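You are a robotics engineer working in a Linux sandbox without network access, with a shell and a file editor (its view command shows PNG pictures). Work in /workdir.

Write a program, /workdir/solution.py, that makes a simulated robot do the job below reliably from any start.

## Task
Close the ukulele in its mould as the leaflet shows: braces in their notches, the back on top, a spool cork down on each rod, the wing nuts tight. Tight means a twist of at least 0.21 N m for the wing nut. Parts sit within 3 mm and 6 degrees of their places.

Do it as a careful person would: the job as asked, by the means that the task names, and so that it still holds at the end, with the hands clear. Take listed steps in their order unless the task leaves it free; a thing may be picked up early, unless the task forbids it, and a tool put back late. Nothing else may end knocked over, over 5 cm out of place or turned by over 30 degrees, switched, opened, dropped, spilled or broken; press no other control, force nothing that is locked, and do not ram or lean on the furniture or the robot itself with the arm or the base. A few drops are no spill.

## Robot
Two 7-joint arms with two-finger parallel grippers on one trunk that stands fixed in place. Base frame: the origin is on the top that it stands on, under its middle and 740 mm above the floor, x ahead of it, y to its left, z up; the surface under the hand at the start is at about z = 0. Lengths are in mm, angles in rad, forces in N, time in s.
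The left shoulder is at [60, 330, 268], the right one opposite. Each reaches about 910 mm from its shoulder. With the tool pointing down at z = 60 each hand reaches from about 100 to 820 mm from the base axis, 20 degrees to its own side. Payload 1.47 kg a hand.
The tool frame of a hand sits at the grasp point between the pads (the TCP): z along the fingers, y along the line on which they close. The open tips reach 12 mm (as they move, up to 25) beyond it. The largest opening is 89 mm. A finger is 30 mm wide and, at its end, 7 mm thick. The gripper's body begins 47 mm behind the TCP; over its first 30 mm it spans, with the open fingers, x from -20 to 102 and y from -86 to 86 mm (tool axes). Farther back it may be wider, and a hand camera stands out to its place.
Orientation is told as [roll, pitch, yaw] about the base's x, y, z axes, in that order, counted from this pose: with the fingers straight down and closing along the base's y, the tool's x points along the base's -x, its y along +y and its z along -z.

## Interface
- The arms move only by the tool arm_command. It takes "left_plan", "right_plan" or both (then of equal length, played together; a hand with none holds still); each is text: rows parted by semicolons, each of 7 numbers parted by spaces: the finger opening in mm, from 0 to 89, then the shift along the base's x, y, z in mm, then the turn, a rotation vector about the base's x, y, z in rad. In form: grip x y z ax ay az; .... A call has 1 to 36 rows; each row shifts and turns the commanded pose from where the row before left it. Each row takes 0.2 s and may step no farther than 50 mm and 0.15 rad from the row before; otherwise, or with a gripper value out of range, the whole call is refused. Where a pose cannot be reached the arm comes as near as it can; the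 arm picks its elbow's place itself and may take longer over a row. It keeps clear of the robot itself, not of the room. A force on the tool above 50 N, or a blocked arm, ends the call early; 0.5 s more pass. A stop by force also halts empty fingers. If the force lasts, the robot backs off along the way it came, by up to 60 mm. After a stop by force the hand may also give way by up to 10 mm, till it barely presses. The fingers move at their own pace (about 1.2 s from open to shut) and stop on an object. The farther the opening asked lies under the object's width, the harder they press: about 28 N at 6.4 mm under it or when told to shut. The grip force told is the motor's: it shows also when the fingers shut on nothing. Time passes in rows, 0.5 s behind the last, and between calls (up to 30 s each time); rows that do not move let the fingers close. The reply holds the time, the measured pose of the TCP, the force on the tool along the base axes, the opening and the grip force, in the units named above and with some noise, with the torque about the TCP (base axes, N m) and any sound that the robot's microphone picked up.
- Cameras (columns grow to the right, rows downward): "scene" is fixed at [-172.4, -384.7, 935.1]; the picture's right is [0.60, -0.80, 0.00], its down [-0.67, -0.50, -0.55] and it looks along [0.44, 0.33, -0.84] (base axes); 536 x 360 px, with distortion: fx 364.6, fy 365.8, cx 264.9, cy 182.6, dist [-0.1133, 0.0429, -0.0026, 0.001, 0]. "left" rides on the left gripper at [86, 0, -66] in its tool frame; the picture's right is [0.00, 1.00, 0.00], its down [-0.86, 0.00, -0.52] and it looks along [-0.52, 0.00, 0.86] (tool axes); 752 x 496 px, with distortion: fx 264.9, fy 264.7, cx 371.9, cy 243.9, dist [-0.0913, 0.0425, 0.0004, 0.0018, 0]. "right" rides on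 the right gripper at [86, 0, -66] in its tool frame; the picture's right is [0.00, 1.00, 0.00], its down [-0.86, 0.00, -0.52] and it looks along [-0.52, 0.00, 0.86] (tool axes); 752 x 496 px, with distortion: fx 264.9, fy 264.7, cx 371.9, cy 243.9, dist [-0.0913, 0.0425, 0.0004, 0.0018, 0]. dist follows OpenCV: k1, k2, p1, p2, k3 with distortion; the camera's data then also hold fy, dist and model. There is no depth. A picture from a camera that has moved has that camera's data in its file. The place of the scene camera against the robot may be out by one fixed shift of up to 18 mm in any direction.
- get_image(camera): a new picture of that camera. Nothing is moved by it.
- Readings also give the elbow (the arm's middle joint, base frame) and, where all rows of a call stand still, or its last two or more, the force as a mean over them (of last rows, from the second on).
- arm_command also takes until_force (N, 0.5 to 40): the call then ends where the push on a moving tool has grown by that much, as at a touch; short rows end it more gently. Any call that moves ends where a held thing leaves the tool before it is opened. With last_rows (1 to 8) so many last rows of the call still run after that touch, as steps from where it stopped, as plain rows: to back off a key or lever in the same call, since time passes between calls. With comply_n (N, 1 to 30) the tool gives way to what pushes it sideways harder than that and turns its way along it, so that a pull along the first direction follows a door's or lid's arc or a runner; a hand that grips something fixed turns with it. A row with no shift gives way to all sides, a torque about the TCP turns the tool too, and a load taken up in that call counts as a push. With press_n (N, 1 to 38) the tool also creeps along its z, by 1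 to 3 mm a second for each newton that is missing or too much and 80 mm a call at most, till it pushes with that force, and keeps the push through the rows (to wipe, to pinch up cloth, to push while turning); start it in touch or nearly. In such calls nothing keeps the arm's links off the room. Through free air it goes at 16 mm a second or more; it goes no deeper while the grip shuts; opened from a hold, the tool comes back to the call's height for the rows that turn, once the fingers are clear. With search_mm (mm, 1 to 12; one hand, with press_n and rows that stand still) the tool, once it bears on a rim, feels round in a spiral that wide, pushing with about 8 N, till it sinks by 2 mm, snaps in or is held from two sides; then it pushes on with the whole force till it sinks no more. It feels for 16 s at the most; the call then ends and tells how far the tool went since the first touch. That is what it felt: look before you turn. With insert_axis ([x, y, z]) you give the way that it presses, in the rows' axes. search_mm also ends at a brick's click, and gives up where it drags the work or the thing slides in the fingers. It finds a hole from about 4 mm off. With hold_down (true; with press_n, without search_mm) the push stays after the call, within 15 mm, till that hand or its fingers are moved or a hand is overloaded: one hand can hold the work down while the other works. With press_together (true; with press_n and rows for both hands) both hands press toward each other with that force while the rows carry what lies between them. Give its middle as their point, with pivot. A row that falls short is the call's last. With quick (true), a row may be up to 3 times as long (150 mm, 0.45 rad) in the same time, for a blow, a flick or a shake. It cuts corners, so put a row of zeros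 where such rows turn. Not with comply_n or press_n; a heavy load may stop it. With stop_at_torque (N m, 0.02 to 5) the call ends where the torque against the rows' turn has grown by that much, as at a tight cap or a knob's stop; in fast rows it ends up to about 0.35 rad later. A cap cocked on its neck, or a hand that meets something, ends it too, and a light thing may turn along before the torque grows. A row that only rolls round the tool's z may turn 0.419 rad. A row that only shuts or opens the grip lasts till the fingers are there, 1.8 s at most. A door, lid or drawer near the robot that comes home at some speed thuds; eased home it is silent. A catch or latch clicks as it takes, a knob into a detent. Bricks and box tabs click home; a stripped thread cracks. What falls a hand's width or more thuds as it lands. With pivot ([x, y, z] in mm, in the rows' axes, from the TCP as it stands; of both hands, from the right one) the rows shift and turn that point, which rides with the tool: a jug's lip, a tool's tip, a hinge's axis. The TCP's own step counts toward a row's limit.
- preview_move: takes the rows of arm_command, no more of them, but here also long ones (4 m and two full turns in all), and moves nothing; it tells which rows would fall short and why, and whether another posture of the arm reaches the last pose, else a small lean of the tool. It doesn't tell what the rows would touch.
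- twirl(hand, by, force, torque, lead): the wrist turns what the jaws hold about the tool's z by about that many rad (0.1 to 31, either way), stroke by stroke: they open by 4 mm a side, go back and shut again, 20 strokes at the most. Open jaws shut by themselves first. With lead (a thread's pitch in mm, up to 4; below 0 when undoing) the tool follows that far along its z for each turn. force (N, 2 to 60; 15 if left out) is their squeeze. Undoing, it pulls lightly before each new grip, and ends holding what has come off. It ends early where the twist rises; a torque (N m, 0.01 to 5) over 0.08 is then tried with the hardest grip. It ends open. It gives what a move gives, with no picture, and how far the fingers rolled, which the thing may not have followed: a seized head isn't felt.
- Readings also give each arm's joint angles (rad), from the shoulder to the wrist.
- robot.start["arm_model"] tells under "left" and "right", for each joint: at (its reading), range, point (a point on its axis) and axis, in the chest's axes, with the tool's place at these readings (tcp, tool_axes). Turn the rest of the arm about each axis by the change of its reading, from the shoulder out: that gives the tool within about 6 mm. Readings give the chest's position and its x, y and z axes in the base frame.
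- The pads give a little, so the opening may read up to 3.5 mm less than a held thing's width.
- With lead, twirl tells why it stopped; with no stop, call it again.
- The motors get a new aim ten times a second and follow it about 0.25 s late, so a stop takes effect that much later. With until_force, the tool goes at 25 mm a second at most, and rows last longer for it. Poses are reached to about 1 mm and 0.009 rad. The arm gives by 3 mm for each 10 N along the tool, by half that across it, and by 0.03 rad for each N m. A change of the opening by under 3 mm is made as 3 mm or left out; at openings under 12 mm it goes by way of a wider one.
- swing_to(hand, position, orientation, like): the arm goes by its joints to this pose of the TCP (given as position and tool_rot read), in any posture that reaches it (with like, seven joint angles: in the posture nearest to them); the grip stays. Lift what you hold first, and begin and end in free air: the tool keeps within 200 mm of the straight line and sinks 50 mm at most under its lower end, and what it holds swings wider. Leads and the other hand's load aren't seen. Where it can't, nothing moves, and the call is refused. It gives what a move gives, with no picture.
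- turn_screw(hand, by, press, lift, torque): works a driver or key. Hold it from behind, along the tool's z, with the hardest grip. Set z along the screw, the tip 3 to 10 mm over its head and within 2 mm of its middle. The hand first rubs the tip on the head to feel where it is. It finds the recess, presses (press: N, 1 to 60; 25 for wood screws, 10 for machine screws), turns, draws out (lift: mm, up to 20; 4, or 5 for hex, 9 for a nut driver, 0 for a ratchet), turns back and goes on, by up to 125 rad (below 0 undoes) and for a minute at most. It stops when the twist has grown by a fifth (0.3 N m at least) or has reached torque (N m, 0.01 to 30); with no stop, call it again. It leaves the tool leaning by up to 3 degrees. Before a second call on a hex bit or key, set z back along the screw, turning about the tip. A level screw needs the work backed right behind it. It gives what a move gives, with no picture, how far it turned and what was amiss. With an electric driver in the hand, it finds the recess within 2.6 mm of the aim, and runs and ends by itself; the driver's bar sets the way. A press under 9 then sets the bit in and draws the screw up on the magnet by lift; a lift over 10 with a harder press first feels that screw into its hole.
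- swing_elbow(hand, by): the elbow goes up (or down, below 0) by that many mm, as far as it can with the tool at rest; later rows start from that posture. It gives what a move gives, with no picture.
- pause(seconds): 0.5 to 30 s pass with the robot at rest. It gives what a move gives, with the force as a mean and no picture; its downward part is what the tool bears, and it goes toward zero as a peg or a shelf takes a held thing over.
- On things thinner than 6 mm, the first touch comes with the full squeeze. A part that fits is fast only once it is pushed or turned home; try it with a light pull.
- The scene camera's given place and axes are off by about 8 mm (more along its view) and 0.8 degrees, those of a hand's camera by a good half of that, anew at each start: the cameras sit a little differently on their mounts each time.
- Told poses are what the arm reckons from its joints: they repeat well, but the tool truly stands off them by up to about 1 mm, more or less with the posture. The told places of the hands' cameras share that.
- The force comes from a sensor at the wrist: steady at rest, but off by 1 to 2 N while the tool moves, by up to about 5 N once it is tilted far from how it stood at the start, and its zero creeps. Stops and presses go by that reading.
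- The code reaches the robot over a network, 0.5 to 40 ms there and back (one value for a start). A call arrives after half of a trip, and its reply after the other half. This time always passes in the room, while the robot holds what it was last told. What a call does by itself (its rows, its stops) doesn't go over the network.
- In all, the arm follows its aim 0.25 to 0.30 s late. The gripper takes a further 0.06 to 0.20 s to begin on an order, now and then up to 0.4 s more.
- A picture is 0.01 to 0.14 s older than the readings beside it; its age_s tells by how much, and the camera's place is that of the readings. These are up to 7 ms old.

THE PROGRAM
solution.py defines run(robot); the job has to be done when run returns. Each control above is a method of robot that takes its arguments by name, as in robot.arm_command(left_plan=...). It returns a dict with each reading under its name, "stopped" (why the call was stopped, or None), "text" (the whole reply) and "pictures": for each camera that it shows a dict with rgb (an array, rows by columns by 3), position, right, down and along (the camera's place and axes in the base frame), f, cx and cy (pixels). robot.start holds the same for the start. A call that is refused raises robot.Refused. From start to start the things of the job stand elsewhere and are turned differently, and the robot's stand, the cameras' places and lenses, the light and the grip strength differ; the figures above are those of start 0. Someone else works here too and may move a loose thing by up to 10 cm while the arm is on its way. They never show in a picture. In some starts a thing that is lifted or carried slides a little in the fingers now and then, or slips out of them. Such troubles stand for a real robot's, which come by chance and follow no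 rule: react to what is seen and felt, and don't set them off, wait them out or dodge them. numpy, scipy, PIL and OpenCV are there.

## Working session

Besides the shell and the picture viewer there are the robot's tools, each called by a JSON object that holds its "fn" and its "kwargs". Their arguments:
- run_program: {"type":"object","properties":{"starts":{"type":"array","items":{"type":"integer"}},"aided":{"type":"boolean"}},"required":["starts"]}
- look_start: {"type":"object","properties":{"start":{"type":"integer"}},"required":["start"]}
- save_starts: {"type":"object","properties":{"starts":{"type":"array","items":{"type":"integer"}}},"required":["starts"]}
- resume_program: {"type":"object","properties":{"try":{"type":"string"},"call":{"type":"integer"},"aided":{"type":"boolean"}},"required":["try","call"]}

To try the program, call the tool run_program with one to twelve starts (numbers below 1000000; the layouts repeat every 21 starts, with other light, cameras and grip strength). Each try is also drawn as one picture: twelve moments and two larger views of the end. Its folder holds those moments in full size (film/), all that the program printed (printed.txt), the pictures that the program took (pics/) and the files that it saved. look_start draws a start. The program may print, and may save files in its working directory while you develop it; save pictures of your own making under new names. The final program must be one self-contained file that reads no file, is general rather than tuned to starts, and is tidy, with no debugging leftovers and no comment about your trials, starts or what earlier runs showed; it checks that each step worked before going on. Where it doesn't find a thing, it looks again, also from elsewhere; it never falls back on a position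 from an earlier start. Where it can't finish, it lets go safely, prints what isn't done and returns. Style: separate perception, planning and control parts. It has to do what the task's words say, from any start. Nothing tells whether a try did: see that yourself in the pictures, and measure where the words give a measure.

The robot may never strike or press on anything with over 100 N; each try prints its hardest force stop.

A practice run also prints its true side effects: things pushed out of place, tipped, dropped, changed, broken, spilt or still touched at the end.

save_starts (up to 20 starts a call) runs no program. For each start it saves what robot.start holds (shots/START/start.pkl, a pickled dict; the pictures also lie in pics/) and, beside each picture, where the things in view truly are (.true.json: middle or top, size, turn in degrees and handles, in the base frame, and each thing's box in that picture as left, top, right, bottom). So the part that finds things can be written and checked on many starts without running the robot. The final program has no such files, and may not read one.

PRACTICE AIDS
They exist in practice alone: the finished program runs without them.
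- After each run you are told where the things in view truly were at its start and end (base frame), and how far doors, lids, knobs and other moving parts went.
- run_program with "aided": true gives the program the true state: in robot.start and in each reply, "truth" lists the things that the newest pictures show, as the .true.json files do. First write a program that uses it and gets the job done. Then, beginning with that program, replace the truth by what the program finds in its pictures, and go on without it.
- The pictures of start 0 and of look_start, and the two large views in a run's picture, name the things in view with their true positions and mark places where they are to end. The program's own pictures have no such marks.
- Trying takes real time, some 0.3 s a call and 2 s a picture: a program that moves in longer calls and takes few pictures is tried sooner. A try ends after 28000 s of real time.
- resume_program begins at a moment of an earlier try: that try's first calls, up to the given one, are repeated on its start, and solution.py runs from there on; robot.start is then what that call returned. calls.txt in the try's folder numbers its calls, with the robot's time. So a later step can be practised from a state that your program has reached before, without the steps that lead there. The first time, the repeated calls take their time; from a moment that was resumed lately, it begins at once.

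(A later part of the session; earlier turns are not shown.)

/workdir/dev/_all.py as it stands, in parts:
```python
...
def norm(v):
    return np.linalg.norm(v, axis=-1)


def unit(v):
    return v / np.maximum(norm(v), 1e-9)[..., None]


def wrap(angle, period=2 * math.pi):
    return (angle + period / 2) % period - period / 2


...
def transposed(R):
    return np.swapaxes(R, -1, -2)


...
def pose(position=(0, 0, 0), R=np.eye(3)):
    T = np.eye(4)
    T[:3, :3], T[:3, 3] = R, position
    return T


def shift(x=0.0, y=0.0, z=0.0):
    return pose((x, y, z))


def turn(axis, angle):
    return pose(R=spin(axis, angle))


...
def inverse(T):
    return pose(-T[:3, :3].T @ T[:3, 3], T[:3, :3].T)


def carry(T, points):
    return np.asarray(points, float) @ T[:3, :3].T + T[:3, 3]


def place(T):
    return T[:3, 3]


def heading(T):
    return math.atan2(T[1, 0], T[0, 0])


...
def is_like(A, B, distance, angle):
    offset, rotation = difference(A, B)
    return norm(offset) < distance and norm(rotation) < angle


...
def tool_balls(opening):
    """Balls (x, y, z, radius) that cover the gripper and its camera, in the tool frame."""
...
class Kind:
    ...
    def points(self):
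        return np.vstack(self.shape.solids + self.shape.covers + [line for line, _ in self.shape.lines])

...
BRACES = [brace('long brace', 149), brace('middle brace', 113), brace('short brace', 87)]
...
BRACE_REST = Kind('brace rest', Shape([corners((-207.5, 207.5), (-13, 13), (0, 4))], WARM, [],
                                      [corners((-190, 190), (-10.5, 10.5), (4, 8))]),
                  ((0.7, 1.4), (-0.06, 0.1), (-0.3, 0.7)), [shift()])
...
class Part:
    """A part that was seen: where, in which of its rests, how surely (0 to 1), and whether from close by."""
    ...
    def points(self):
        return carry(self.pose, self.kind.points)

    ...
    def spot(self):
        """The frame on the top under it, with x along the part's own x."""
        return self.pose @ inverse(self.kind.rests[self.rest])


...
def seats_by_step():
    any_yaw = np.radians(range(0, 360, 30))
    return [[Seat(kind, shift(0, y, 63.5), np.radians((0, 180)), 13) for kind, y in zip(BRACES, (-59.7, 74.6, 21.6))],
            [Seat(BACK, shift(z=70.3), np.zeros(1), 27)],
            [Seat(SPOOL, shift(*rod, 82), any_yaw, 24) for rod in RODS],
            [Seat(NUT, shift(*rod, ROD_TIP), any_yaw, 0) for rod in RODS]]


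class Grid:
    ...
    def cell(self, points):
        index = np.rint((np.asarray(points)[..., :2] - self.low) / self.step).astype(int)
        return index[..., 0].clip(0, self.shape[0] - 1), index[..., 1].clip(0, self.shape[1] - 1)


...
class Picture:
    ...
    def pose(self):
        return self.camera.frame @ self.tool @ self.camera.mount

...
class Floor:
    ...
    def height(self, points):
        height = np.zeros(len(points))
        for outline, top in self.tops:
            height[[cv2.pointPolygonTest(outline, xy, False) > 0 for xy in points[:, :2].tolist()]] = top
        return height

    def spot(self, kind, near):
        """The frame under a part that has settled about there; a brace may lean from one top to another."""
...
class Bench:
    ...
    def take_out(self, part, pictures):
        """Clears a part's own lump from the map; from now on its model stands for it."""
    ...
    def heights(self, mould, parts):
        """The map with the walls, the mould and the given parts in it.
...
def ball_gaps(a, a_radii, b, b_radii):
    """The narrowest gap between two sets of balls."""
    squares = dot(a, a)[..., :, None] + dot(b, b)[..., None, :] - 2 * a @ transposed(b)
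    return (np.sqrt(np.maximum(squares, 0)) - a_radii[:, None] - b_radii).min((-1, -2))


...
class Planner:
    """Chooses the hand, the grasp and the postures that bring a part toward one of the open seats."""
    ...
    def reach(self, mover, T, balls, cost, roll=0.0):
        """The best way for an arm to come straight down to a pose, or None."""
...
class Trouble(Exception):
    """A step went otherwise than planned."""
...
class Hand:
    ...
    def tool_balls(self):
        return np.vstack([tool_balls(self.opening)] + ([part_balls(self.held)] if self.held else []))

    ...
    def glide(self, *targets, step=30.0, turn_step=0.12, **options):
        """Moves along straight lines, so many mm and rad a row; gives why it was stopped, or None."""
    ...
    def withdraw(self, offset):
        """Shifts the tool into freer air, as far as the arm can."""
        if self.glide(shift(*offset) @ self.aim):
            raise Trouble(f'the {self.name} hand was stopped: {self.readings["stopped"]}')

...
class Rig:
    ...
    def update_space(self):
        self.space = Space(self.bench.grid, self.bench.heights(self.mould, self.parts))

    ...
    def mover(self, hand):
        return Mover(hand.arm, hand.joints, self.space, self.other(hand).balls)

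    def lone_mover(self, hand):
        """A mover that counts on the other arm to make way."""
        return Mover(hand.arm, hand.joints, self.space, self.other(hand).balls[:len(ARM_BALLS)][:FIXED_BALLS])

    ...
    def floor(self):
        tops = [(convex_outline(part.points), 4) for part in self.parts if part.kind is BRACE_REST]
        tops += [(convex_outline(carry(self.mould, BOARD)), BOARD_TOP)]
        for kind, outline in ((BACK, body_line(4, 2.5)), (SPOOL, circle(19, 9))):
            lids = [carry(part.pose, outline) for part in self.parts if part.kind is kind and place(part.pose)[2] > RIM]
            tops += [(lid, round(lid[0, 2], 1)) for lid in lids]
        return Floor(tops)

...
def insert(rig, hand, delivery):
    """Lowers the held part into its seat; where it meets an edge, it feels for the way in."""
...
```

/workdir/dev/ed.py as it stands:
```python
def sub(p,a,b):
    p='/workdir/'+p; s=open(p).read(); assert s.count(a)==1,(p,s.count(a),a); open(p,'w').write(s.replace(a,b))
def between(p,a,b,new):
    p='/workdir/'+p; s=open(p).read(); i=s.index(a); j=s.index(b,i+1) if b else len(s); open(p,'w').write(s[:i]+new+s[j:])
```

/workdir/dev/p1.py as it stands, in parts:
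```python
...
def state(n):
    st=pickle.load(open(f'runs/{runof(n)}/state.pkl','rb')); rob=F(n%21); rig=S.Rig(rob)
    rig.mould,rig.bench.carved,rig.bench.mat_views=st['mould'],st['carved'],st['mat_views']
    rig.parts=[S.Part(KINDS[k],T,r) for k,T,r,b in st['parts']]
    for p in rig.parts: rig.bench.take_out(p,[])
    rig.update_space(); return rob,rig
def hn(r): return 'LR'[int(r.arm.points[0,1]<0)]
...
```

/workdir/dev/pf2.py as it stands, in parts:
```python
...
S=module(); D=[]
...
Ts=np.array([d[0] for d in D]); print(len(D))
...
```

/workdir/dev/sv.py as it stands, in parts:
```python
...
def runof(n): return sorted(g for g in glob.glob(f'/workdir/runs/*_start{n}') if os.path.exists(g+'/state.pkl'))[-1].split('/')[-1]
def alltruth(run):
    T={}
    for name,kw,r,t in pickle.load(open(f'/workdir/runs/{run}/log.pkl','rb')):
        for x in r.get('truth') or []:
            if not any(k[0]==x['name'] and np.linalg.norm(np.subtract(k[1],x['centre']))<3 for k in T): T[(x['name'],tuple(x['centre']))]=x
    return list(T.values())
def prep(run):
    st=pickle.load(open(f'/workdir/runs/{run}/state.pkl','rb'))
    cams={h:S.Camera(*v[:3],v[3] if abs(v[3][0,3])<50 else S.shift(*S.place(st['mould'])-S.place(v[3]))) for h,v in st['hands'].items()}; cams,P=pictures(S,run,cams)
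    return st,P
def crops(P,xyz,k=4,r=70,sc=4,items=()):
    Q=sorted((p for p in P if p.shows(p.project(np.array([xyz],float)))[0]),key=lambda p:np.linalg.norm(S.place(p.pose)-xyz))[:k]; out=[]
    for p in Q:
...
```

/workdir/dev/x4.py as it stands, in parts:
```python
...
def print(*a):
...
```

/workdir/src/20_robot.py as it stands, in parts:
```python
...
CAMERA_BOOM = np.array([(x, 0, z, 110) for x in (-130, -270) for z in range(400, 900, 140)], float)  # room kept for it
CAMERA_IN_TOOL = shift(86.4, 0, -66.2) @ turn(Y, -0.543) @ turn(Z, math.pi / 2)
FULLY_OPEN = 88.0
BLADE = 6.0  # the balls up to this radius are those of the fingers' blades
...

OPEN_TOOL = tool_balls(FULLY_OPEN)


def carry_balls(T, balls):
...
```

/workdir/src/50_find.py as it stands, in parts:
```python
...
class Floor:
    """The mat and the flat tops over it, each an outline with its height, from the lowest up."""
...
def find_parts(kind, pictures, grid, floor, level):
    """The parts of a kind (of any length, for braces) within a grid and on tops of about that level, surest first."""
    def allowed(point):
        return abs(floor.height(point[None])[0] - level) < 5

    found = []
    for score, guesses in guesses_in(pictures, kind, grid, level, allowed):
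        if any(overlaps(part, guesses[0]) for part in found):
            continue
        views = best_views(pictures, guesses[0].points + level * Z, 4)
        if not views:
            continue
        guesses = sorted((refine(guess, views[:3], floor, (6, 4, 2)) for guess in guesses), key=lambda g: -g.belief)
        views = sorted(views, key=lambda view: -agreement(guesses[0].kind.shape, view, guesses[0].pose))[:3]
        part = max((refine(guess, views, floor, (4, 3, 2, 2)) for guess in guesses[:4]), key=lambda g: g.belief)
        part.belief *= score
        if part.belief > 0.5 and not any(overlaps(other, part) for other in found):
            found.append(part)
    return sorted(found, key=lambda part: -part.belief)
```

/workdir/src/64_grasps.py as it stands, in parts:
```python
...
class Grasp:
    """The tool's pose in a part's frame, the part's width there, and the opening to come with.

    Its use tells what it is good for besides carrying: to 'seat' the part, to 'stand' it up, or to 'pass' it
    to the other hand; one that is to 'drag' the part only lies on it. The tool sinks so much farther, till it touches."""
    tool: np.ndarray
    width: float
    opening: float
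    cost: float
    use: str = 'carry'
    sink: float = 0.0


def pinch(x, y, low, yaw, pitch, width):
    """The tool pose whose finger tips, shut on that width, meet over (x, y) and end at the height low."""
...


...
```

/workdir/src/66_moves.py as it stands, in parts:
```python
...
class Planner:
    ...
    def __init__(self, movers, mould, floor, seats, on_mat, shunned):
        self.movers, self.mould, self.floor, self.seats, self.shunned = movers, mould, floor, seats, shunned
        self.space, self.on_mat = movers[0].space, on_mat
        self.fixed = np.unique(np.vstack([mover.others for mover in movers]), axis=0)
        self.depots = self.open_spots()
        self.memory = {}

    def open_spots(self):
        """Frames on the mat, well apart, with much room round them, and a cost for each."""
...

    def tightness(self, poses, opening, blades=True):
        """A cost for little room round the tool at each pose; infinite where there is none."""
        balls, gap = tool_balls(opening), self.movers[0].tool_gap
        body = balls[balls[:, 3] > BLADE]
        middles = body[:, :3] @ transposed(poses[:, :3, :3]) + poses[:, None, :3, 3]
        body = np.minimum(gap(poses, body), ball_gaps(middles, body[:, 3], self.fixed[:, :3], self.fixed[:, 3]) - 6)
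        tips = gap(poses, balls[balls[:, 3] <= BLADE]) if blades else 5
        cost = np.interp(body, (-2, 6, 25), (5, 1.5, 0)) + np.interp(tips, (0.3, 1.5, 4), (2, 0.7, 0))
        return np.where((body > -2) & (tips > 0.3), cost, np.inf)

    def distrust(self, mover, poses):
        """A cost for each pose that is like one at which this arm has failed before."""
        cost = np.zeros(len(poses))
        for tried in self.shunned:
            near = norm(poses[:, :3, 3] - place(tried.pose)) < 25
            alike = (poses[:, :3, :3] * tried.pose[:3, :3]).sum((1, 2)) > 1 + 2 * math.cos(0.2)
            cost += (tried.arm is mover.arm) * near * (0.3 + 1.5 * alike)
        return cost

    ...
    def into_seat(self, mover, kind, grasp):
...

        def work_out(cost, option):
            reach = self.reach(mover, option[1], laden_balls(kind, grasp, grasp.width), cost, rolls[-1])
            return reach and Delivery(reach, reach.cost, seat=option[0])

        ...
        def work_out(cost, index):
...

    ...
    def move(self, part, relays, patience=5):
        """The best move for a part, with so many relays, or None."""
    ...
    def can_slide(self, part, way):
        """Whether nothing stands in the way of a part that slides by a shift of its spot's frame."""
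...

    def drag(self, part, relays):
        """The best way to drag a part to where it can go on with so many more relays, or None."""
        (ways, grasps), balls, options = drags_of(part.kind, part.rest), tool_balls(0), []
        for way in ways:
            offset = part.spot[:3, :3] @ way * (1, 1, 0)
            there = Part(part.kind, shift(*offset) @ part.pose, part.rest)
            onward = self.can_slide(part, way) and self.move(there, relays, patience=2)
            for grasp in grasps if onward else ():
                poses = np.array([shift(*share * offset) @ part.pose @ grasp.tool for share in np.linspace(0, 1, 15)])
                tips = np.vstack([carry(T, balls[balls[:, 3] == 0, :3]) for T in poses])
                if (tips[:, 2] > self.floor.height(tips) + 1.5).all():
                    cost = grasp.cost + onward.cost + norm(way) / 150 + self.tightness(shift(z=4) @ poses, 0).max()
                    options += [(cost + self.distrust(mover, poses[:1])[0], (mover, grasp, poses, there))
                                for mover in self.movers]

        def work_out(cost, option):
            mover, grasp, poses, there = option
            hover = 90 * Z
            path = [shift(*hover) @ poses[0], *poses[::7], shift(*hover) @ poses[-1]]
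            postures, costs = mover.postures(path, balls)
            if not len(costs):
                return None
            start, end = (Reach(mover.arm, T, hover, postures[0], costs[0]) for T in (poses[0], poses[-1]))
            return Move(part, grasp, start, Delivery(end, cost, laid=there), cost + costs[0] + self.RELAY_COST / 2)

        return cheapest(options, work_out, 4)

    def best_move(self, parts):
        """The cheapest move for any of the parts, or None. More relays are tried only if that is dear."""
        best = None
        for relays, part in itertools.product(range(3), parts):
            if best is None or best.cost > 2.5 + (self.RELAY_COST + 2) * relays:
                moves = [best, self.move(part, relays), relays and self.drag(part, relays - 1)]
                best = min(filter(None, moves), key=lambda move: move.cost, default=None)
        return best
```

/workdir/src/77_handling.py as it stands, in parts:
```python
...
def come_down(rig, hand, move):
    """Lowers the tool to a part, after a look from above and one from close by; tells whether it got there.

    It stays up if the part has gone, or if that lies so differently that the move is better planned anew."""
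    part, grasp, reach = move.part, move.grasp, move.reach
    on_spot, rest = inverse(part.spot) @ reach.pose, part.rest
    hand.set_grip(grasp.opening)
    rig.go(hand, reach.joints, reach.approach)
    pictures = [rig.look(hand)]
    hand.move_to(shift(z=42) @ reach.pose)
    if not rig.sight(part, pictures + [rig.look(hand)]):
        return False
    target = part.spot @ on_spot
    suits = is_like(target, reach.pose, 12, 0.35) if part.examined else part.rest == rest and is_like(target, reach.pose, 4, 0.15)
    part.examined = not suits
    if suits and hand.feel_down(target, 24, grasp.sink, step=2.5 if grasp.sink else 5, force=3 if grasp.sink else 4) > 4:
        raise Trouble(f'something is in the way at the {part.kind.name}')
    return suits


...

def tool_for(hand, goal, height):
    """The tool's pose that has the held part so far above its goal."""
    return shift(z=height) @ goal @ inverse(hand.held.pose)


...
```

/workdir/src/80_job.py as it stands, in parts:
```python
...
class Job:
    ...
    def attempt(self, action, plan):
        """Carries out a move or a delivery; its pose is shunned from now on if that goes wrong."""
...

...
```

```bash
cd /workdir && export OMP_NUM_THREADS=1 OPENBLAS_NUM_THREADS=1; cat dev/ed.py; python3 - <<'EOF'
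import sys; sys.path.insert(0,'dev')
from sv import *
st,P=prep(runof(27))
im=crops(P,np.array((195,-326,10.)),k=4,r=60,sc=3); cv2.imwrite('v/l6.png',im[...,::-1] if False else im)
for x in alltruth(runof(27)):
    if abs(x['centre'][1]+330)<170 and x['centre'][0]<400: print(x['name'],x['centre'],x.get('size'),x.get('turn'))
from p1 import state
rob,rig=state(27); H=rig.bench.heights(rig.mould,rig.parts); g=rig.bench.grid
print('    ',*['%4d'%y for y in range(-420,-229,10)])
for x in range(130,330,10): print('%4d'%x,*['%4d'%H[g.cell(np.array((x,y)))] for y in range(-420,-229,10)])
EOF
```

```text
def sub(p,a,b):
    p='/workdir/'+p; s=open(p).read(); assert s.count(a)==1,(p,s.count(a),a); open(p,'w').write(s.replace(a,b))
def between(p,a,b,new):
    p='/workdir/'+p; s=open(p).read(); i=s.index(a); j=s.index(b,i+1) if b else len(s); open(p,'w').write(s[:i]+new+s[j:])Traceback (most recent call last):
  File "<stdin>", line 3, in <module>
  File "/workdir/dev/sv.py", line 15, in prep
    cams={h:S.Camera(*v[:3],v[3] if abs(v[3][0,3])<50 else S.shift(*S.place(st['mould'])-S.place(v[3]))) for h,v in st['hands'].items()}; cams,P=pictures(S,run,cams)
            ~~~~~~~~^^^^^^^^^^^^^^^^^^^^^^^^^^^^^^^^^^^^^^^^^^^^^^^^^^^^^^^^^^^^^^^^^^^^^^^^^^^^^^^^^^^^
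TypeError: Camera.__init__() takes from 1 to 4 positional arguments but 5 were given
```

```bash
cd /workdir && export OMP_NUM_THREADS=1 OPENBLAS_NUM_THREADS=1; sed -n 1,75p src/40_picture.py; python3 - <<'EOF'
import sys; sys.path.insert(0,'dev')
from sv import *
for x in alltruth(runof(27)):
    if abs(x['centre'][1]+330)<170 and x['centre'][0]<400: print(x['name'],x['centre'],x.get('size'),x.get('turn'))
from p1 import state
rob,rig=state(27); H=rig.bench.heights(rig.mould,rig.parts); g=rig.bench.grid
print('    ',*['%4d'%y for y in range(-420,-229,10)])
for x in range(130,330,10): print('%4d'%x,*['%4d'%H[g.cell(np.array((x,y)))] for y in range(-420,-229,10)])
EOF
```

```text
# ======================================================================================
# Perception: pictures, and fitting shapes to them
# ======================================================================================

MAT = ((-0.14, 0.11), (-0.05, 0.05), (-0.9, 0.7))


@dataclass
class Camera:
    """What has been learnt about one hand's camera: how it sits on the tool and how the mat looks to it.

    The frame turns what its arm reckons into poses that hold for both arms."""
    mount: np.ndarray = field(default_factory=CAMERA_IN_TOOL.copy)
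    mat_colour: np.ndarray = field(default_factory=lambda: np.zeros(3))
    frame: np.ndarray = field(default_factory=lambda: np.eye(4))


class Picture:
    """One picture of a hand's camera, with the tool's told pose and what the robot itself hides."""

    def __init__(self, data, camera, tool, opening, robot_balls):
        self.camera, self.tool = camera, tool
        self.focus = np.array([data['f'], data.get('fy', data['f'])])
        self.middle = np.array([data['cx'], data['cy']])
        self.distortion = data.get('dist', np.zeros(5))
        self.rgb, self.opening, self.robot_balls = data['rgb'], opening, robot_balls
        self.develop()

    def develop(self):
        """Works out what shows, where the mat is, and the colours against the mat's near them."""
        self.clear = self.not_hidden()
        log = np.log(cv2.GaussianBlur(self.rgb.astype(np.float32), (0, 0), 0.6) + 12)
        log -= self.camera.mat_colour.astype(np.float32)
        mat = (likeness_to(MAT, cv2.GaussianBlur(log, (0, 0), 0.7)) > 0.5) & (self.clear > 0)
        _, labels, stats, _ = cv2.connectedComponentsWithStats(
            cv2.morphologyEx(mat.astype(np.uint8), cv2.MORPH_OPEN, np.ones((2, 2), np.uint8)), connectivity=4)
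        self.mat = (mat & (labels > 0) & (stats[:, cv2.CC_STAT_AREA] > 250)[labels]).astype(np.uint8)
        light, share = (cv2.resize(cv2.GaussianBlur(a[::4, ::4].astype(np.float32), (0, 0), 7), log.shape[1::-1])
                        for a in (log[..., 1] * self.mat, self.mat))
        self.log = ((log - (light / (share + 0.02))[..., None]) * 4096).astype(np.int16)

    @property
    def pose(self):
        return self.camera.frame @ self.tool @ self.camera.mount

    def pixels(self, points):
        """Where points of the camera's frame show; far outside the picture if they can't."""
        k1, k2, p1, p2, k3 = self.distortion
        n = points[..., :2] / np.maximum(points[..., 2:], 1.0)
        r2 = dot(n, n)[..., None]
        n, r2 = n * np.sqrt(np.minimum(1, 4 / (r2 + 1e-9))), np.minimum(r2, 4)
        skew = np.array([p2, p1])
        n = n * (1 + r2 * (k1 + r2 * (k2 + r2 * k3)) + 2 * dot(n, skew)[..., None]) + r2 * skew
        return self.middle + self.focus * n

    def project(self, points):
        return self.pixels(carry(inverse(self.pose), points))

    def not_hidden(self):
        clear, opening = np.ones(self.rgb.shape[:2], np.uint8), self.opening
        clear[int(self.middle[1] + 0.76 * self.focus[1]):] = 0
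        tip, from_tool = finger_reach(opening), inverse(self.camera.mount)
        for side in (1, -1):
            link = np.vstack([corners((-17, 17), (opening / 2 - 2, opening / 2 + 16), (tip - 36,)),
                              corners((-17, 17), (10, opening / 2 + 50), (tip - 72,))]) * (1, side, 1)
            for solid in (finger_box(opening, side), link):
                paint(clear, self.pixels(carry(from_tool, solid)), 0)
        for ball in self.robot_balls:
            middle = carry(inverse(self.pose), ball[:3])
            if middle[2] > ball[3]:
                paint(clear, self.pixels(middle + circle(ball[3] + 4) @ triad(middle, X)[:, ::-1].T), 0)
        return cv2.erode(clear, np.ones((5, 5), np.uint8), borderValue=0)

    def with_fingers(self):
        """The same picture with nothing counted as hidden."""
middle brace [260.0, -182.0, 7.0] [7.0, 113.0, 13.0] None
wing nut [169.0, -326.0, 7.0] [33.0, 14.0, 17.0] None
wing nut [242.0, -270.0, 7.0] [33.0, 14.0, 17.0] None
wing nut [199.0, -198.0, 7.0] [33.0, 14.0, 17.0] None
power valve [333.0, -339.0, 49.0] [32.0, 31.0, 85.0] None
power valve [248.0, -339.0, 49.0] [32.0, 31.0, 85.0] None
small valve [333.0, -393.0, 43.0] [21.0, 20.0, 59.0] None
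clamp spool [83.0, -206.0, 9.0] [36.0, 38.0, 18.0] None
small valve [248.0, -393.0, 43.0] [21.0, 20.0, 59.0] None
     -420 -410 -400 -390 -380 -370 -360 -350 -340 -330 -320 -310 -300 -290 -280 -270 -260 -250 -240 -230
 130    0    0    0    0    0    0    0    0    0    0    0    0    0    0    0    0    0    0    0    0
 140    0    0    0    0    0    0    0    0    0    0    0    0    0    0    0    0    0    0    0    0
 150    0    0    0    0    0    0    0    0    0    0    0    0    0    0    0    0    0    0    0    0
 160    0    0    0    0    0    0    0    0    7    0    0    0    0    0    0    0    0    0    0    0
 170    0    0    0    0    0    0    0    0    7   13   13    7    0    0    0    0    0    0    0    0
 180    0    0    0    0    0    0    0    0    0    0    0    0    0    0    0    0    0    0    0    0
 190    0    0    0    0    0    0    0    0    0    0    0    0    0    0    0    0    0    0    0    0
 200    0    0    0    0    0    0    0    0    0    0    0    0    0    0    0    0    0    0    0    0
 210    0    0    0    0    0    0    0    0    0    0    0    0    0    0    0    0    0    0    0    0
 220    0   38   38   28   28   38   38   38   38   28   38    0    0    0    0    0    0    0    0    0
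 230    0   38   50   50   50   50   62   73   73   50   50    0    0    0    7   13    0    0    0   12
 240    0   50   73   73   62   62   73   98  114   98   62    0    0    0    7   13   13    0    0   12
 250    0   38   73   84   98   73   73   98  114  114   73    0    0    0    0    7    7    0    0    0
 260    0   28   38   84   98   98   84  114  114  114   98    0    0    0    0    0    0    0    0    0
 270    0   28   38   50   62   98   98   84   73   62   50    0    0    0    0    0    0    0    0    0
 280    0   28   38   50   62   73   73   84   73   62   50    0    0    0    0    0    0    0    0    0
 290    0   28   38   50   50   62   73   73   73   62   50    0    0    0    0    0    0    0    0    0
 300    0   28   38   50   50   62   73   73   73   62   50    0    0    0    0    0    0    0    0    0
 310   20   28   38   50   50   62   73   73   73   62   50    0    0    0    0    0    0    0    0    0
 320   28   50   62   73   98   73   84   98   98   98   73    0    0    0    0    0    0    0    0    0
```

```bash
cd /workdir && export OMP_NUM_THREADS=1 OPENBLAS_NUM_THREADS=1; cat > dev/pf3.py <<'EOF'
exec(open('dev/pf2.py').read().split('def pts')[0])
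def pts(tool): return tool[:,:3]@S.transposed(Ts[:,:3,:3])+Ts[:,None,:3,3]
def gaps(tool,base): return S.ball_gaps(pts(tool),tool[:,3],base[:,:3],base[:,3])
def base(v): return np.array([(v[0],0,z,v[1]) for z in (v[5],(v[5]+v[2])/2,v[2])]+[(v[3],0,z,v[4]) for z in (115,150,185)])
for name,tool in (('open',S.OPEN_TOOL),('open+shut',np.vstack([S.OPEN_TOOL,S.tool_balls(0)])),('76+shut',np.vstack([S.tool_balls(76),S.tool_balls(0)])),('80+shut',np.vstack([S.tool_balls(80),S.tool_balls(0)]))):
    f=least_squares(lambda v:gaps(tool,base(v)),(19,63,70,19,50,20),loss='soft_l1'); g=gaps(tool,base(f.x)); print(name,f.x,np.percentile(g,[0,10,25,50,75,90,100]))
tool=np.vstack([S.tool_balls(80),S.tool_balls(0)]); g=gaps(tool,base(f.x))
for d,x in zip(D,g):
    if abs(x)>7: print(d[1],np.array(d[2:]),round(x,1))
EOF
python3 dev/pf3.py
```

```text
300
open [17.04 59.49 68.91 14.38 51.21  7.16] [-18.26  -9.84  -4.27  -0.04   3.57   9.13  27.36]
open+shut [14.27 64.29 57.86 13.24 50.79 61.59] [-22.05  -9.8   -3.72  -0.02   3.2    6.76  18.29]
76+shut [17.44 59.82 67.72  4.06 57.53  3.58] [-45.06  -5.8   -3.85   0.06   3.56   6.69  15.19]
80+shut [14.68 64.96 59.07 14.69 50.14 58.06] [-22.6   -7.28  -3.4    0.04   2.78   5.99  19.34]
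l [ 45.  90.  26.   0.   0. 153.] -7.1
l [ 45.   90.   26.    0.3   0.  149. ] -7.2
l [ 45.   90.   26.   -0.3   0.  153. ] -8.4
l [ 45.    90.    26.     0.55   0.   143.  ] -7.7
l [ 45.    90.    26.    -0.55   0.   153.  ] -7.5
l [ 45.   90.   26.    0.8   0.  136. ] -7.4
l [ 45.  90.  70.   0.   0. 140.] -7.7
l [ 45.   90.   70.   -0.3   0.  140. ] -8.7
l [ 45.    90.    70.    -0.55   0.   139.  ] -7.4
l [ 45.  180.   26.    0.    0.6 117. ] 14.7
l [ 45.  180.   26.    0.   -0.6 121. ] 7.0
l [ 45. 270.  26.   0.   0. 153.] -7.1
l [ 45.  270.   26.    0.3   0.  153. ] -8.4
l [ 45.  270.   26.   -0.3   0.  149. ] -7.2
l [ 45.   270.    26.     0.55   0.   153.  ] -7.5
l [ 45.   270.    26.    -0.55   0.   143.  ] -7.7
l [ 45. 270.  70.   0.   0. 140.] -7.7
l [ 45.  270.   70.    0.3   0.  140. ] -8.7
l [ 90. 315.  26.   0.   0. 138.] 18.1
l [ 90. 315.  26.   0.   0. 138.] 18.1
r [  0.     0.    26.     0.55   0.   135.  ] 11.7
r [  0.     0.    70.     0.55   0.   116.  ] -7.1
r [ 60.   90.   70.    0.8   0.  149. ] 19.3
r [ 60.  270.   26.    0.8   0.  147. ] -8.8
l [ 90.   0.  40.   0.   0. 174.] 8.5
l [ 90.   0.  55.   0.   0. 174.] 9.2
l [20.   0.  10.   1.3  0.  55. ] -22.5
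l [45.   0.  10.   1.3  0.  51. ] -22.6
l [  0.  45. -20.   0.   0. 135.] -7.7
l [  0.    45.   -20.     0.21   0.   133.  ] -7.3
l [  0.  90. -20.   0.   0. 156.] -8.5
l [  0.  90. -20.   0.   0. 156.] -8.5
l [  0.  90. -20.   0.   0. 156.] -8.5
l [  0.  90.   0.   0.   0. 158.] -10.5
l [  0.  90.   0.   0.   0. 158.] -10.5
l [  0.  90.   0.   0.   0. 158.] -10.5
l [  0.  90.  26.   0.   0. 158.] -7.2
l [  0.  90.  26.   0.   0. 158.] -7.2
l [  0.  90.  26.   0.   0. 158.] -7.2
l [  0. 160.   0.   0.   0. 143.] 9.6
l [  0. 160.  48.   0.   0. 131.] 7.0
l [  0.   200.   -20.    -0.28   0.   119.  ] 7.3
l [  0.   200.   -20.    -0.56   0.    93.  ] 8.9
l [  0.   200.   -20.    -0.38   0.14 114.  ] 7.5
l [  0. 200.   0.   0.   0. 143.] 9.6
l [  0.   200.     0.    -0.38   0.14 106.  ] 7.2
l [  0.   200.    26.    -0.28   0.   108.  ] 9.3
l [  0.   200.    26.    -0.56   0.   104.  ] 8.8
l [  0.   200.    26.    -0.38   0.14 103.  ] 9.1
l [  0. 200.  48.   0.   0. 131.] 7.0
l [  0.   200.    48.    -0.38   0.14 113.  ] 9.9
l [  0.   200.    70.    -0.38   0.14 115.  ] 7.9
l [  0.   225.     0.    -0.28   0.28 135.  ] 11.0
l [  0. 270. -20.   0.   0. 156.] -8.5
l [  0. 270. -20.  -0.   0. 156.] -8.5
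l [  0. 270. -20.  -0.   0. 156.] -8.5
l [  0. 270.   0.   0.   0. 158.] -10.5
l [  0. 270.   0.  -0.   0. 158.] -10.5
l [  0. 270.   0.  -0.   0. 158.] -10.5
l [  0. 270.  26.   0.   0. 158.] -7.2
l [  0. 270.  26.  -0.   0. 158.] -7.2
l [  0. 270.  26.  -0.   0. 158.] -7.2
l [  0. 315. -20.   0.   0. 134.] -8.4
l [  0. 315.   0.   0.   0. 134.] -7.3
```

```bash
cd /workdir && export OMP_NUM_THREADS=1 OPENBLAS_NUM_THREADS=1; cp -r src bak/src_ctx12a; python3 - <<'EOF'
import sys; sys.path.insert(0,'dev')
from ed import *
sub('src/20_robot.py',"""CAMERA_IN_TOOL =""","""FOOT_GUARD = np.array([(15, 0, z, 65 if z < 90 else 50) for z in (0, 30, 60, 115, 150, 185)], float)
CAMERA_IN_TOOL =""")
sub('src/20_robot.py',"""OPEN_TOOL = tool_balls(FULLY_OPEN)
""","""OPEN_TOOL = tool_balls(FULLY_OPEN)
SWEPT_TOOL = np.vstack([tool_balls(80), tool_balls(0)])  # what the robot keeps out of the guard round an arm's foot
""")
sub('src/66_moves.py',"""        self.depots = self.open_spots()
""","""        self.guards = np.vstack([FOOT_GUARD + (*mover.arm.points[0, :2], 0, 0) for mover in movers])
        self.depots = self.open_spots()
""")
between('src/66_moves.py',"    def tightness(","    def distrust(",'''    def tightness(self, poses, opening, blades=True):
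        """A cost for little room round the tool at each pose; infinite where there is none."""
        def gap_to(others, own):
            middles = own[:, :3] @ transposed(poses[:, :3, :3]) + poses[:, None, :3, 3]
            return ball_gaps(middles, own[:, 3], others[:, :3], others[:, 3])

        balls, gap = tool_balls(opening), self.movers[0].tool_gap
        body = balls[balls[:, 3] > BLADE]
        body = np.minimum(gap(poses, body), gap_to(self.fixed, body) - 6)
        tips = gap(poses, balls[balls[:, 3] <= BLADE]) if blades else 5
        return (np.interp(body, (-2, 6, 25), (5, 1.5, 0), left=np.inf) + np.interp(tips, (0.3, 1.5, 4), (2, 0.7, 0), left=np.inf)
                + np.interp(gap_to(self.guards, SWEPT_TOOL), (-3, 8, 20), (7, 1.5, 0), left=np.inf))

''')
EOF
timeout 550 python3 dev/p1.py 4 27 35
```

```text
27 short brace [193. 327.] r0 R cost 10.0 (4.6,2.1) pitch 31 op 24 hov 90/90 q5 0.9/0.4 -> RELAY [ 307. -200.] t 1
27 wing nut [ 539. -236.] r1 R cost 11.4 (5.2,5.1) pitch -0 op 42 hov 130/90 q5 0.0/1.0 -> up [ 397. -210.] t 1
27 wing nut [494. 112.] r1 L cost 19.2 (8.3,0.7) pitch 9 op 37 hov 130/90 q5 -0.5/-0.1 -> RELAY [400. 310.] t 2
27 wing nut [ 177. -328.] r1 L cost 21.9 (10.2,1.4) pitch -17 op 45 hov 90/90 q5 0.3/-0.2 -> RELAY [400. 310.] t 1
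27 moves 23 relays 4 swings 91 time 35
35 short brace [229. 684.] r1 L cost 12.4 (2.5,2.7) pitch -9 op 22 hov 90/0 q5 -0.0/0.9 -> PASS short brace [220.   0.] r0 R cost 7.3 (2.5,1.6) pitch 0 op 30 hov 56/90 q5 0.7/0.1 -> RELAY [127.  50.] t 2
35 wing nut [405. 294.] r1 L cost 6.0 (0.3,4.1) pitch -0 op 47 hov 90/90 q5 0.0/2.7 -> up [547. 160.] t 1
35 wing nut [281. 324.] r1 L cost 16.4 (4.9,1.0) pitch -0 op 42 hov 90/90 q5 -0.4/0.1 -> RELAY [390. 240.] t 3
35 wing nut [491. 488.] r1 L cost 16.9 (4.8,1.3) pitch 9 op 47 hov 130/90 q5 -0.0/0.0 -> RELAY [391. 243.] t 2
35 wing nut [130. 379.] r1 L cost 24.5 (12.2,3.2) pitch 46 op 46 hov 90/90 q5 -0.3/0.6 -> RELAY [ 73. 596.] t 1
35 moves 23 relays 3 swings 73 time 25
```

```bash
cd /workdir && export OMP_NUM_THREADS=1 OPENBLAS_NUM_THREADS=1; cat dev/x6.py; python3 - <<'EOF'
import sys; sys.path.insert(0,'dev')
from sv import *
from p1 import state
for n in (22,39):
  rob,rig=state(n); print(n,S.place(rig.mould),np.degrees(S.heading(rig.mould)))
  for p in rig.parts:
    if p.kind in S.BRACES or p.kind is S.BRACE_REST: print(p.kind.name,p.rest,S.place(p.pose),np.degrees(S.heading(p.pose)).round(1),p.pose[2,:3])
  for x in alltruth(runof(n)):
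    if 'brace' in x['name']: print(x)
EOF
ls runs/019_start64 runs/019_start64/film
```

```text
# experiment: standing nuts up
_landing=landing; _go=grasps_of.__wrapped__
_V={}
def landing(kind,rest,grasp):
    if kind is NUT and rest==UPRIGHT: return nut_on_its_side(65),TIPPED
    return _landing(kind,rest,grasp)
@functools.cache
def grasps_of(kind,rest):
    g=_go(kind,rest)
    if kind is NUT and rest==UPRIGHT: g=[x for x in g if x.width>30]
    if kind is NUT and rest==LYING and _V.get('carry'): g=[x for x in g if x.use=='carry']
    return g
_fd=Planner.from_depot
def _fd2(self,kind,rest,index,relays):
    if relays: return _fd(self,kind,rest,index,relays)
    return Move(Part(kind,self.depots[index][1]),None,None,None,0)
Planner.from_depot=_fd2
def experiment(job,robot,T=520):
    global PITCHES,AHEAD
    rig=job.rig; seats=job.steps[3]; t0=rig.hands[0].readings['time']; n=int(abs(rig.mould[0,3])*7)%12
    def truth(at):
        for l in robot.log[::-1]:
            if l[0]=='get_image': break
        th=l[2].get('truth') or []; th=th['things'] if isinstance(th,dict) else th
        t=min((t for t in th if 'nut' in t['name']),key=lambda t:norm(np.array(t['centre'][:2])-at[:2]),default=None)
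        return t and ('U' if t['tilt']<20 else 'T' if t['tilt']>110 else 'L' if t['foot_top_z'][1]<16 else 'R')+'@%d'%norm(np.array(t['centre'][:2])-at[:2])
    TV=[(1.08,3.6),(0.95,3.6),(-0.66,3.6),(1.08,2.2),(1.08,5.0),(1.08,3.6)]
    cnt=dict(T=n,L=n); fails=0; dead=[]; c0=_tm.process_time(); loops=0
    while rig.hands[0].readings['time']<t0+T and fails<12 and _tm.process_time()<c0+330 and loops<T/8:
        try:
            job.tidy_up(); loops+=1
            while rig.lost: rig.look_for(*rig.lost.pop())
            nuts=[p for p in job.loose_parts(seats) if not any(norm(place(p.pose)-d)<10 for d in dead)]
            if not nuts: break
            part=min(nuts,key=lambda p:(0 if p.rest>=TIPPED else 1 if p.rest else 2)); m=None
            _V.clear(); PITCHES={LYING:(0,),TIPPED:(1.08,0.95)}; AHEAD=3.6; label='ULTRR'[part.rest]
            for k in range(3):
                if part.rest<TIPPED: break
                if part.rest==TIPPED: p,AHEAD=TV[(cnt['T']+k)%6]; PITCHES[TIPPED]=(p,); label='T%.2f/%.1f'%(p,AHEAD)
                grasps_of.cache_clear(); m=job.planner(seats).move(part,1)
                if m or part.rest>TIPPED: break
            if not m:
                PITCHES={LYING:(0,),TIPPED:(1.08,0.95)}; _V.update(carry=1); grasps_of.cache_clear(); m=job.planner(seats).move(part,2); label='ULTRR'[part.rest]+'carry'
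            if not m: dead.append(place(part.pose)); _print('no move',label); continue
            hand=rig.hand_of(m.reach)
            if job.attempt(pick,m):
                cnt[label[0]]=cnt.get(label[0],0)+1; o=hand.opening; was=truth(place(m.part.pose)); job.deliver(m.delivery); pic=rig.look(hand); at=place(m.delivery.laid.pose)
                if label[1:]=='carry': label+=' p%d w%d'%(np.degrees(np.arcsin(m.reach.pose[2,0])),m.grasp.width)
                _print(label,was and was[0],'o%.0f'%o,'->',truth(at))
                job.shunned.clear()
        except Trouble as e:
            fails+=1; cnt[label[0]]=cnt.get(label[0],0)+1; _print(label,'!!',e,[round(h.readings[h.name+'_opening']) for h in rig.hands])
def run(robot):
    job=Job(robot); job.rig.explore(); experiment(job,robot)
22 [358.92  41.22   0.  ] -0.03135655849976367
brace rest 0 [217.74  66.87   2.72] 93.7 [0. 0. 1.]
middle brace 0 [112.77 109.41   7.15] 112.7 [-0.01  0.06  1.  ]
short brace 0 [163.29  70.63   7.85] 91.4 [0.   0.07 1.  ]
long brace 0 [240.03  25.1    6.48] 89.7 [-0.01  0.12  0.99]
{'name': 'middle brace', 'centre': [110.0, 109.0, 7.0], 'size': [7.0, 113.0, 13.0], 'yaw': 23.0, 'tilt': 0, 'foot_top_z': [0.0, 13.0]}
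{'name': 'short brace', 'centre': [163.0, 69.0, 7.0], 'size': [7.0, 87.0, 13.0], 'yaw': 1.0, 'tilt': 0, 'foot_top_z': [0.0, 13.0]}
{'name': 'long brace', 'centre': [240.0, 24.0, 9.0], 'size': [7.0, 149.0, 13.0], 'yaw': 179.0, 'tilt': 13, 'foot_top_z': [0.0, 17.0]}
{'name': 'brace rest', 'centre': [216.0, 63.0, 4.0], 'size': [415.0, 26.0, 8.0], 'yaw': -86.0, 'tilt': 0, 'foot_top_z': [0.0, 8.0]}
39 [358.8   41.14   0.  ] 0.14072663485800738
brace rest 0 [199.04  49.17   0.65] 90.1 [ 0.   -0.01  1.  ]
middle brace 0 [133.09 164.45   7.39] 121.2 [-0.   -0.01  1.  ]
long brace 0 [236.54  61.03   5.71] 86.6 [-0.    0.14  0.99]
short brace 0 [175.02 -83.23  10.29] 1.9 [ 0.08 -0.05  1.  ]
{'name': 'middle brace', 'centre': [132.0, 164.0, 7.0], 'size': [7.0, 113.0, 13.0], 'yaw': 31.0, 'tilt': 0, 'foot_top_z': [0.0, 13.0]}
{'name': 'short brace', 'centre': [173.0, -84.0, 10.0], 'size': [7.0, 87.0, 13.0], 'yaw': -89.0, 'tilt': 4, 'foot_top_z': [0.0, 19.0]}
{'name': 'long brace', 'centre': [237.0, 60.0, 7.0], 'size': [7.0, 149.0, 13.0], 'yaw': -4.0, 'tilt': 0, 'foot_top_z': [0.0, 13.0]}
{'name': 'brace rest', 'centre': [198.0, 47.0, 4.0], 'size': [415.0, 26.0, 8.0], 'yaw': -90.0, 'tilt': 0, 'foot_top_z': [0.0, 8.0]}
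runs/019_start64:
calls.txt
film
film.png
log.pkl
pics
printed.txt
solution.py
sums.pkl

runs/019_start64/film:
00_0s.png
01_55s.png
02_112s.png
03_218s.png
04_342s.png
05_533s.png
06_737s.png
07_970s.png
08_1210s.png
09_1501s.png
10_1849s.png
11_2166s.png
```

```bash
cd /workdir && export OMP_NUM_THREADS=1 OPENBLAS_NUM_THREADS=1; python3 - <<'EOF'
import sys; sys.path.insert(0,'dev')
from ed import *
between('src/64_grasps.py','@functools.cache\ndef drags_of','@functools.cache\ndef receiving_grasps','''@functools.cache
def slides_of(kind, rest, ahead):
    """The ways in which the shut fingers can slide a brace: they push it ahead (1 or -1) by its end, or lie on it."""
    top, quarter, found = carry(kind.rests[rest], kind.points)[:, 2].max(), math.pi / 2, []

    def add(tool, cost, sink):
        found.append(Grasp(inverse(kind.rests[rest]) @ tool, 0, 0, cost, 'slide', sink))

    for y, low, yaw in itertools.product((0, 7, -7, 10, -10, 13, -13), (2, 5.5, 9.6), (quarter, -quarter)):
        if ahead and low < top - 3:
            add(pinch(-ahead * (kind.length / 2 + 12), y, low, yaw, 0, 0), 2 + abs(y) / 15 + low / 10, 0)
    for x, yaw, roll in itertools.product((0, 1, -1), (0, math.pi), (0, 0.35, -0.35, 0.7, -0.7)):
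        edge = shift(0, math.copysign(6.5, roll) if roll else 3.5) @ pinch(0, 0, 0, 0, 0, 0)
        add(shift(x * (kind.length / 2 - 20), 0, top) @ turn(Z, yaw) @ turn(X, roll) @ edge, 8 + abs(roll), 4)
    return found


''')
sub('src/64_grasps.py',"one that is to 'drag' the part only lies on it.","one that is to 'slide' the part only touches it.")
between('src/66_moves.py','    def drag(self','        def work_out(cost, option):\n            mover, grasp, poses, there','''    def slide(self, part, relays):
        """The best way to slide a brace out of a narrow place, to where it can go on with so many more relays.

        It goes along itself or along the board's edge, or a little to a side."""
        to_edge = np.clip(wrap(heading(self.mould) - heading(part.spot), math.pi / 2), -0.12, 0.12)
        ways = [carry(turn(Z, slant), sign * length * X) for slant in (0, to_edge) for sign in (1, -1) for length in (60, 130, 200)]
        balls, options = tool_balls(0), []
        for way in ways + [30 * Y, -30 * Y] * part.rest:
            offset = part.spot[:3, :3] @ way * (1, 1, 0)
            there = Part(part.kind, shift(*offset) @ part.pose, part.rest)
            onward = self.can_slide(part, way) and self.move(there, relays, patience=2)
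            for grasp in slides_of(part.kind, part.rest, np.sign(way[0])) if onward else ():
                poses = np.array([shift(*share * offset) @ part.pose @ grasp.tool for share in np.linspace(0, 1, 15)])
                tips = np.vstack([carry(T, balls[balls[:, 3] == 0, :3]) for T in poses])
                if (tips[:, 2] > self.floor.height(tips) + 1.5).all():
                    room = self.tightness(shift(z=grasp.sink) @ poses, 0).max()
                    cost = grasp.cost + onward.cost + norm(way) / 150 + room
                    options += [(cost + self.distrust(mover, poses[:1])[0], (mover, grasp, poses, there))
                                for mover in self.movers]

''')
sub('src/66_moves.py','relays and self.drag(part, relays - 1)]','relays and part.kind in BRACES and self.slide(part, relays - 1)]')
EOF
grep -n "drag" src/*.py dev/p1.py dev/x4.py
```

```text
src/77_handling.py:66:def drag(rig, hand, move):
src/80_job.py:59:        elif move.grasp.use == 'drag':
src/80_job.py:60:            self.attempt(drag, move)
dev/p1.py:14:    return '%s %s r%d %s cost %.1f (%.1f,%.1f) pitch %.0f op %.0f hov %d/%d q5 %.1f/%.1f -> %s'%(m.part.kind.name,S.place(m.part.pose)[:2].round(),m.part.rest,hn(m.reach),m.cost,m.reach.cost,d.reach.cost,pit,g.opening,m.reach.approach[2],d.reach.approach[2],m.reach.joints[4],d.reach.joints[4],'seat' if d.seat else 'PASS '+describe(d.passed) if d.passed else ('up ' if g.use=='stand' else 'DRAG ' if g.use=='drag' else 'RELAY ')+str(S.place(d.laid.pose)[:2].round()))
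dev/p1.py:28:            if max(m.reach.cost,d.reach.cost)>lim or d.passed or m.grasp.use=='drag' or time.time()-t1>12: print(n,describe(m),'t %.0f'%(time.time()-t1))
dev/p1.py:32:                if m.grasp.use=='drag': rig.add(d.laid); continue
```

```bash
cd /workdir && export OMP_NUM_THREADS=1 OPENBLAS_NUM_THREADS=1; python3 - <<'EOF'
import sys; sys.path.insert(0,'dev')
from ed import *
between('src/77_handling.py','def drag(rig','def tool_for','''def slide(rig, hand, move):
    """Pushes a part by its end, or presses lightly on it and draws it along; the next look shows how far it came."""
    part, dragging = move.part, move.grasp.sink > 0
    if not come_down(rig, hand, move):
        return
    if dragging != bool(hand.readings['stopped']):
        raise Trouble(f'the fingers are not at the {part.kind.name} as planned')
    way = place(move.delivery.reach.pose) - place(move.reach.pose)
    before, start = hand.pose, shift(z=-1.2 * dragging) @ hand.aim
    stopped = hand.glide(start, shift(*way) @ start, step=8, until_force=8)
    part.pose, part.examined = shift(*(place(hand.pose) - place(before))[:2]) @ part.pose, False
    rig.update_space()
    hand.withdraw(-2 * unit(way))
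    hand.withdraw(move.delivery.reach.approach)
    if stopped:
        raise Trouble(f'the {part.kind.name} does not slide on')


''')
sub('src/77_handling.py',"""    suits = is_like(target, reach.pose, 12, 0.35) if part.examined else part.rest == rest and is_like(target, reach.pose, 4, 0.15)
""","""    leeway = (12, 0.35) if part.examined else (1, 0.03) if grasp.use == 'slide' else (4, 0.15)
    suits = is_like(target, reach.pose, *leeway) and (part.examined or part.rest == rest)
""")
sub('src/80_job.py',"""'drag':
            self.attempt(drag, move)""","""'slide':
            self.attempt(slide, move)""")
sub('src/50_find.py',"""        part.belief *= score
""","""        part.belief *= score
        if kind is BRACE_REST:
            part.pose = floor.spot(kind, part.pose)
""")
s=open('dev/p1.py').read().replace("use=='drag'","use=='slide'").replace("'DRAG ' if","'SLIDE sink%d %s '%(g.sink,S.place(g.tool).round(1)) if")
s=s.replace("    for p in rig.parts: rig.bench.take_out(p,[])\n","    for p in rig.parts:\n        if p.kind is S.BRACE_REST: p.pose=S.Floor().spot(p.kind,p.pose)\n        rig.bench.take_out(p,[])\n")
open('dev/p1.py','w').write(s)
EOF
timeout 550 python3 dev/p1.py 6 22 39
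```

```text
22 long brace [240.  25.] r0 R cost 17.0 (2.0,2.0) pitch -1 op 0 hov 90/90 q5 -1.0/-1.0 -> SLIDE sink4 [-54.5  10.6  29.2] [240. 225.] t 2
22 moves 23 relays 4 swings 87 time 28
39 long brace [237.  61.] r0 R cost 17.4 (2.8,2.8) pitch -0 op 0 hov 90/90 q5 -0.8/-0.8 -> SLIDE sink4 [-54.5  10.6  29.2] [236. 261.] t 3
39 moves 21 relays 2 swings 73 time 24
```

```bash
cd /workdir && export OMP_NUM_THREADS=1 OPENBLAS_NUM_THREADS=1; cat > dev/p4.py <<'EOF'
import sys; sys.path.insert(0,'dev')
from p1 import *
for n in (22,39):
  rob,rig=state(n); seats=S.seats_by_step()[0]
  rig.parts=[p for p in rig.parts if p.kind not in S.BRACES[1:]]; rig.update_space()
  part=[p for p in rig.parts if p.kind is S.BRACES[0]][0]
  PL=S.Planner([rig.lone_mover(h) for h in rig.hands],rig.mould,rig.floor,seats,rig.on_mat,[])
  balls=S.tool_balls(0); gap=PL.movers[0].tool_gap; off=np.array((0,200,0.))
  for g in S.slides_of(part.kind,0,1):
    if g.sink: continue
    poses=np.array([S.shift(*s*off)@part.pose@g.tool for s in np.linspace(0,1,15)])
    tips=np.vstack([S.carry(T,balls[balls[:,3]==0,:3]) for T in poses])
    if poses[0][0,0]<0: print(n,S.place(poses[0]),poses[0][:3,2],'floor %.1f'%(tips[:,2]-PL.floor.height(tips)).min(),'body %.1f tips %.1f'%(gap(poses,balls[balls[:,3]>6]).min(),gap(poses,balls[balls[:,3]<=6]).min()),gap(poses,balls[balls[:,3]<=6]).argmin())
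EOF
python3 dev/p4.py
```

```text
22 [241.99 -61.18  27.04] [-0.12 -0.01 -0.99] floor -12.9 body -18.8 tips -4.5 0
22 [242.42 -61.15  30.51] [-0.12 -0.01 -0.99] floor -9.5 body -16.5 tips -3.5 0
22 [242.93 -61.1   34.58] [-0.12 -0.01 -0.99] floor -5.4 body -14.0 tips -2.2 3
22 [235.04 -61.13  27.9 ] [-0.12 -0.01 -0.99] floor -12.1 body -12.0 tips -4.5 1
22 [235.48 -61.1   31.37] [-0.12 -0.01 -0.99] floor -8.6 body -10.2 tips -2.7 1
22 [235.98 -61.05  35.44] [-0.12 -0.01 -0.99] floor -4.5 body -7.8 tips 0.0 0
22 [248.94 -61.23  26.17] [-0.12 -0.01 -0.99] floor -13.8 body -24.6 tips -6.0 3
22 [249.37 -61.19  29.65] [-0.12 -0.01 -0.99] floor -10.3 body -21.4 tips -6.0 3
22 [249.87 -61.15  33.72] [-0.12 -0.01 -0.99] floor -6.2 body -17.6 tips -6.0 3
22 [232.07 -61.11  28.27] [-0.12 -0.01 -0.99] floor -0.5 body -9.5 tips -4.5 1
22 [232.5  -61.08  31.74] [-0.12 -0.01 -0.99] floor 3.0 body -7.9 tips -2.3 1
22 [233.   -61.03  35.81] [-0.12 -0.01 -0.99] floor 7.1 body -5.5 tips 0.0 1
22 [251.91 -61.25  25.8 ] [-0.12 -0.01 -0.99] floor -14.2 body -25.7 tips -6.0 3
22 [252.35 -61.21  29.28] [-0.12 -0.01 -0.99] floor -10.7 body -22.4 tips -6.0 3
22 [252.85 -61.17  33.35] [-0.12 -0.01 -0.99] floor -6.6 body -18.4 tips -6.0 3
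22 [229.09 -61.09  28.64] [-0.12 -0.01 -0.99] floor -0.1 body -7.1 tips -4.5 1
22 [229.52 -61.06  32.11] [-0.12 -0.01 -0.99] floor 3.4 body -5.5 tips -1.9 1
22 [230.03 -61.01  36.18] [-0.12 -0.01 -0.99] floor 7.4 body -3.3 tips 0.0 1
22 [254.89 -61.27  25.43] [-0.12 -0.01 -0.99] floor -14.5 body -26.3 tips -6.0 3
22 [255.32 -61.23  28.91] [-0.12 -0.01 -0.99] floor -11.1 body -22.9 tips -6.0 3
22 [255.83 -61.19  32.98] [-0.12 -0.01 -0.99] floor -7.0 body -18.9 tips -6.0 3
39 [234.12 -25.43  25.48] [-0.14  0.01 -0.99] floor -0.6 body -13.1 tips -4.5 1
39 [234.6  -25.45  28.94] [-0.14  0.01 -0.99] floor -11.1 body -11.7 tips -4.5 7
39 [235.17 -25.47  33.  ] [-0.14  0.01 -0.99] floor -7.1 body -9.5 tips -1.1 10
39 [227.2  -25.01  26.45] [-0.14  0.01 -0.99] floor 0.4 body -6.2 tips -4.5 1
39 [227.68 -25.03  29.91] [-0.14  0.01 -0.99] floor 3.8 body -5.0 tips -4.2 1
39 [228.25 -25.05  33.97] [-0.14  0.01 -0.99] floor 7.9 body -3.2 tips -0.2 1
39 [241.04 -25.84  24.5 ] [-0.14  0.01 -0.99] floor -15.6 body -17.2 tips -4.5 0
39 [241.52 -25.86  27.97] [-0.14  0.01 -0.99] floor -12.1 body -17.3 tips -4.5 0
39 [242.09 -25.89  32.03] [-0.14  0.01 -0.99] floor -8.1 body -14.9 tips -2.2 1
39 [224.23 -24.83  26.86] [-0.14  0.01 -0.99] floor 0.8 body -3.7 tips -4.5 1
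39 [224.72 -24.85  30.33] [-0.14  0.01 -0.99] floor 4.2 body -2.5 tips -3.8 1
39 [225.29 -24.88  34.39] [-0.14  0.01 -0.99] floor 8.3 body -0.8 tips 0.0 1
39 [244.   -26.02  24.09] [-0.14  0.01 -0.99] floor -16.0 body -20.6 tips -4.5 0
39 [244.49 -26.04  27.55] [-0.14  0.01 -0.99] floor -12.5 body -19.8 tips -4.8 1
39 [245.06 -26.07  31.61] [-0.14  0.01 -0.99] floor -8.5 body -16.8 tips -4.8 1
39 [221.27 -24.65  27.28] [-0.14  0.01 -0.99] floor 1.2 body -2.3 tips -4.5 1
39 [221.75 -24.67  30.75] [-0.14  0.01 -0.99] floor 4.7 body 0.4 tips -3.4 1
39 [222.32 -24.7   34.81] [-0.14  0.01 -0.99] floor 8.7 body 2.1 tips 0.0 1
39 [246.97 -26.2   23.67] [-0.14  0.01 -0.99] floor -16.4 body -23.8 tips -6.0 1
39 [247.45 -26.22  27.14] [-0.14  0.01 -0.99] floor -13.0 body -21.6 tips -6.0 1
39 [248.02 -26.24  31.2 ] [-0.14  0.01 -0.99] floor -8.9 body -18.3 tips -6.0 1
```

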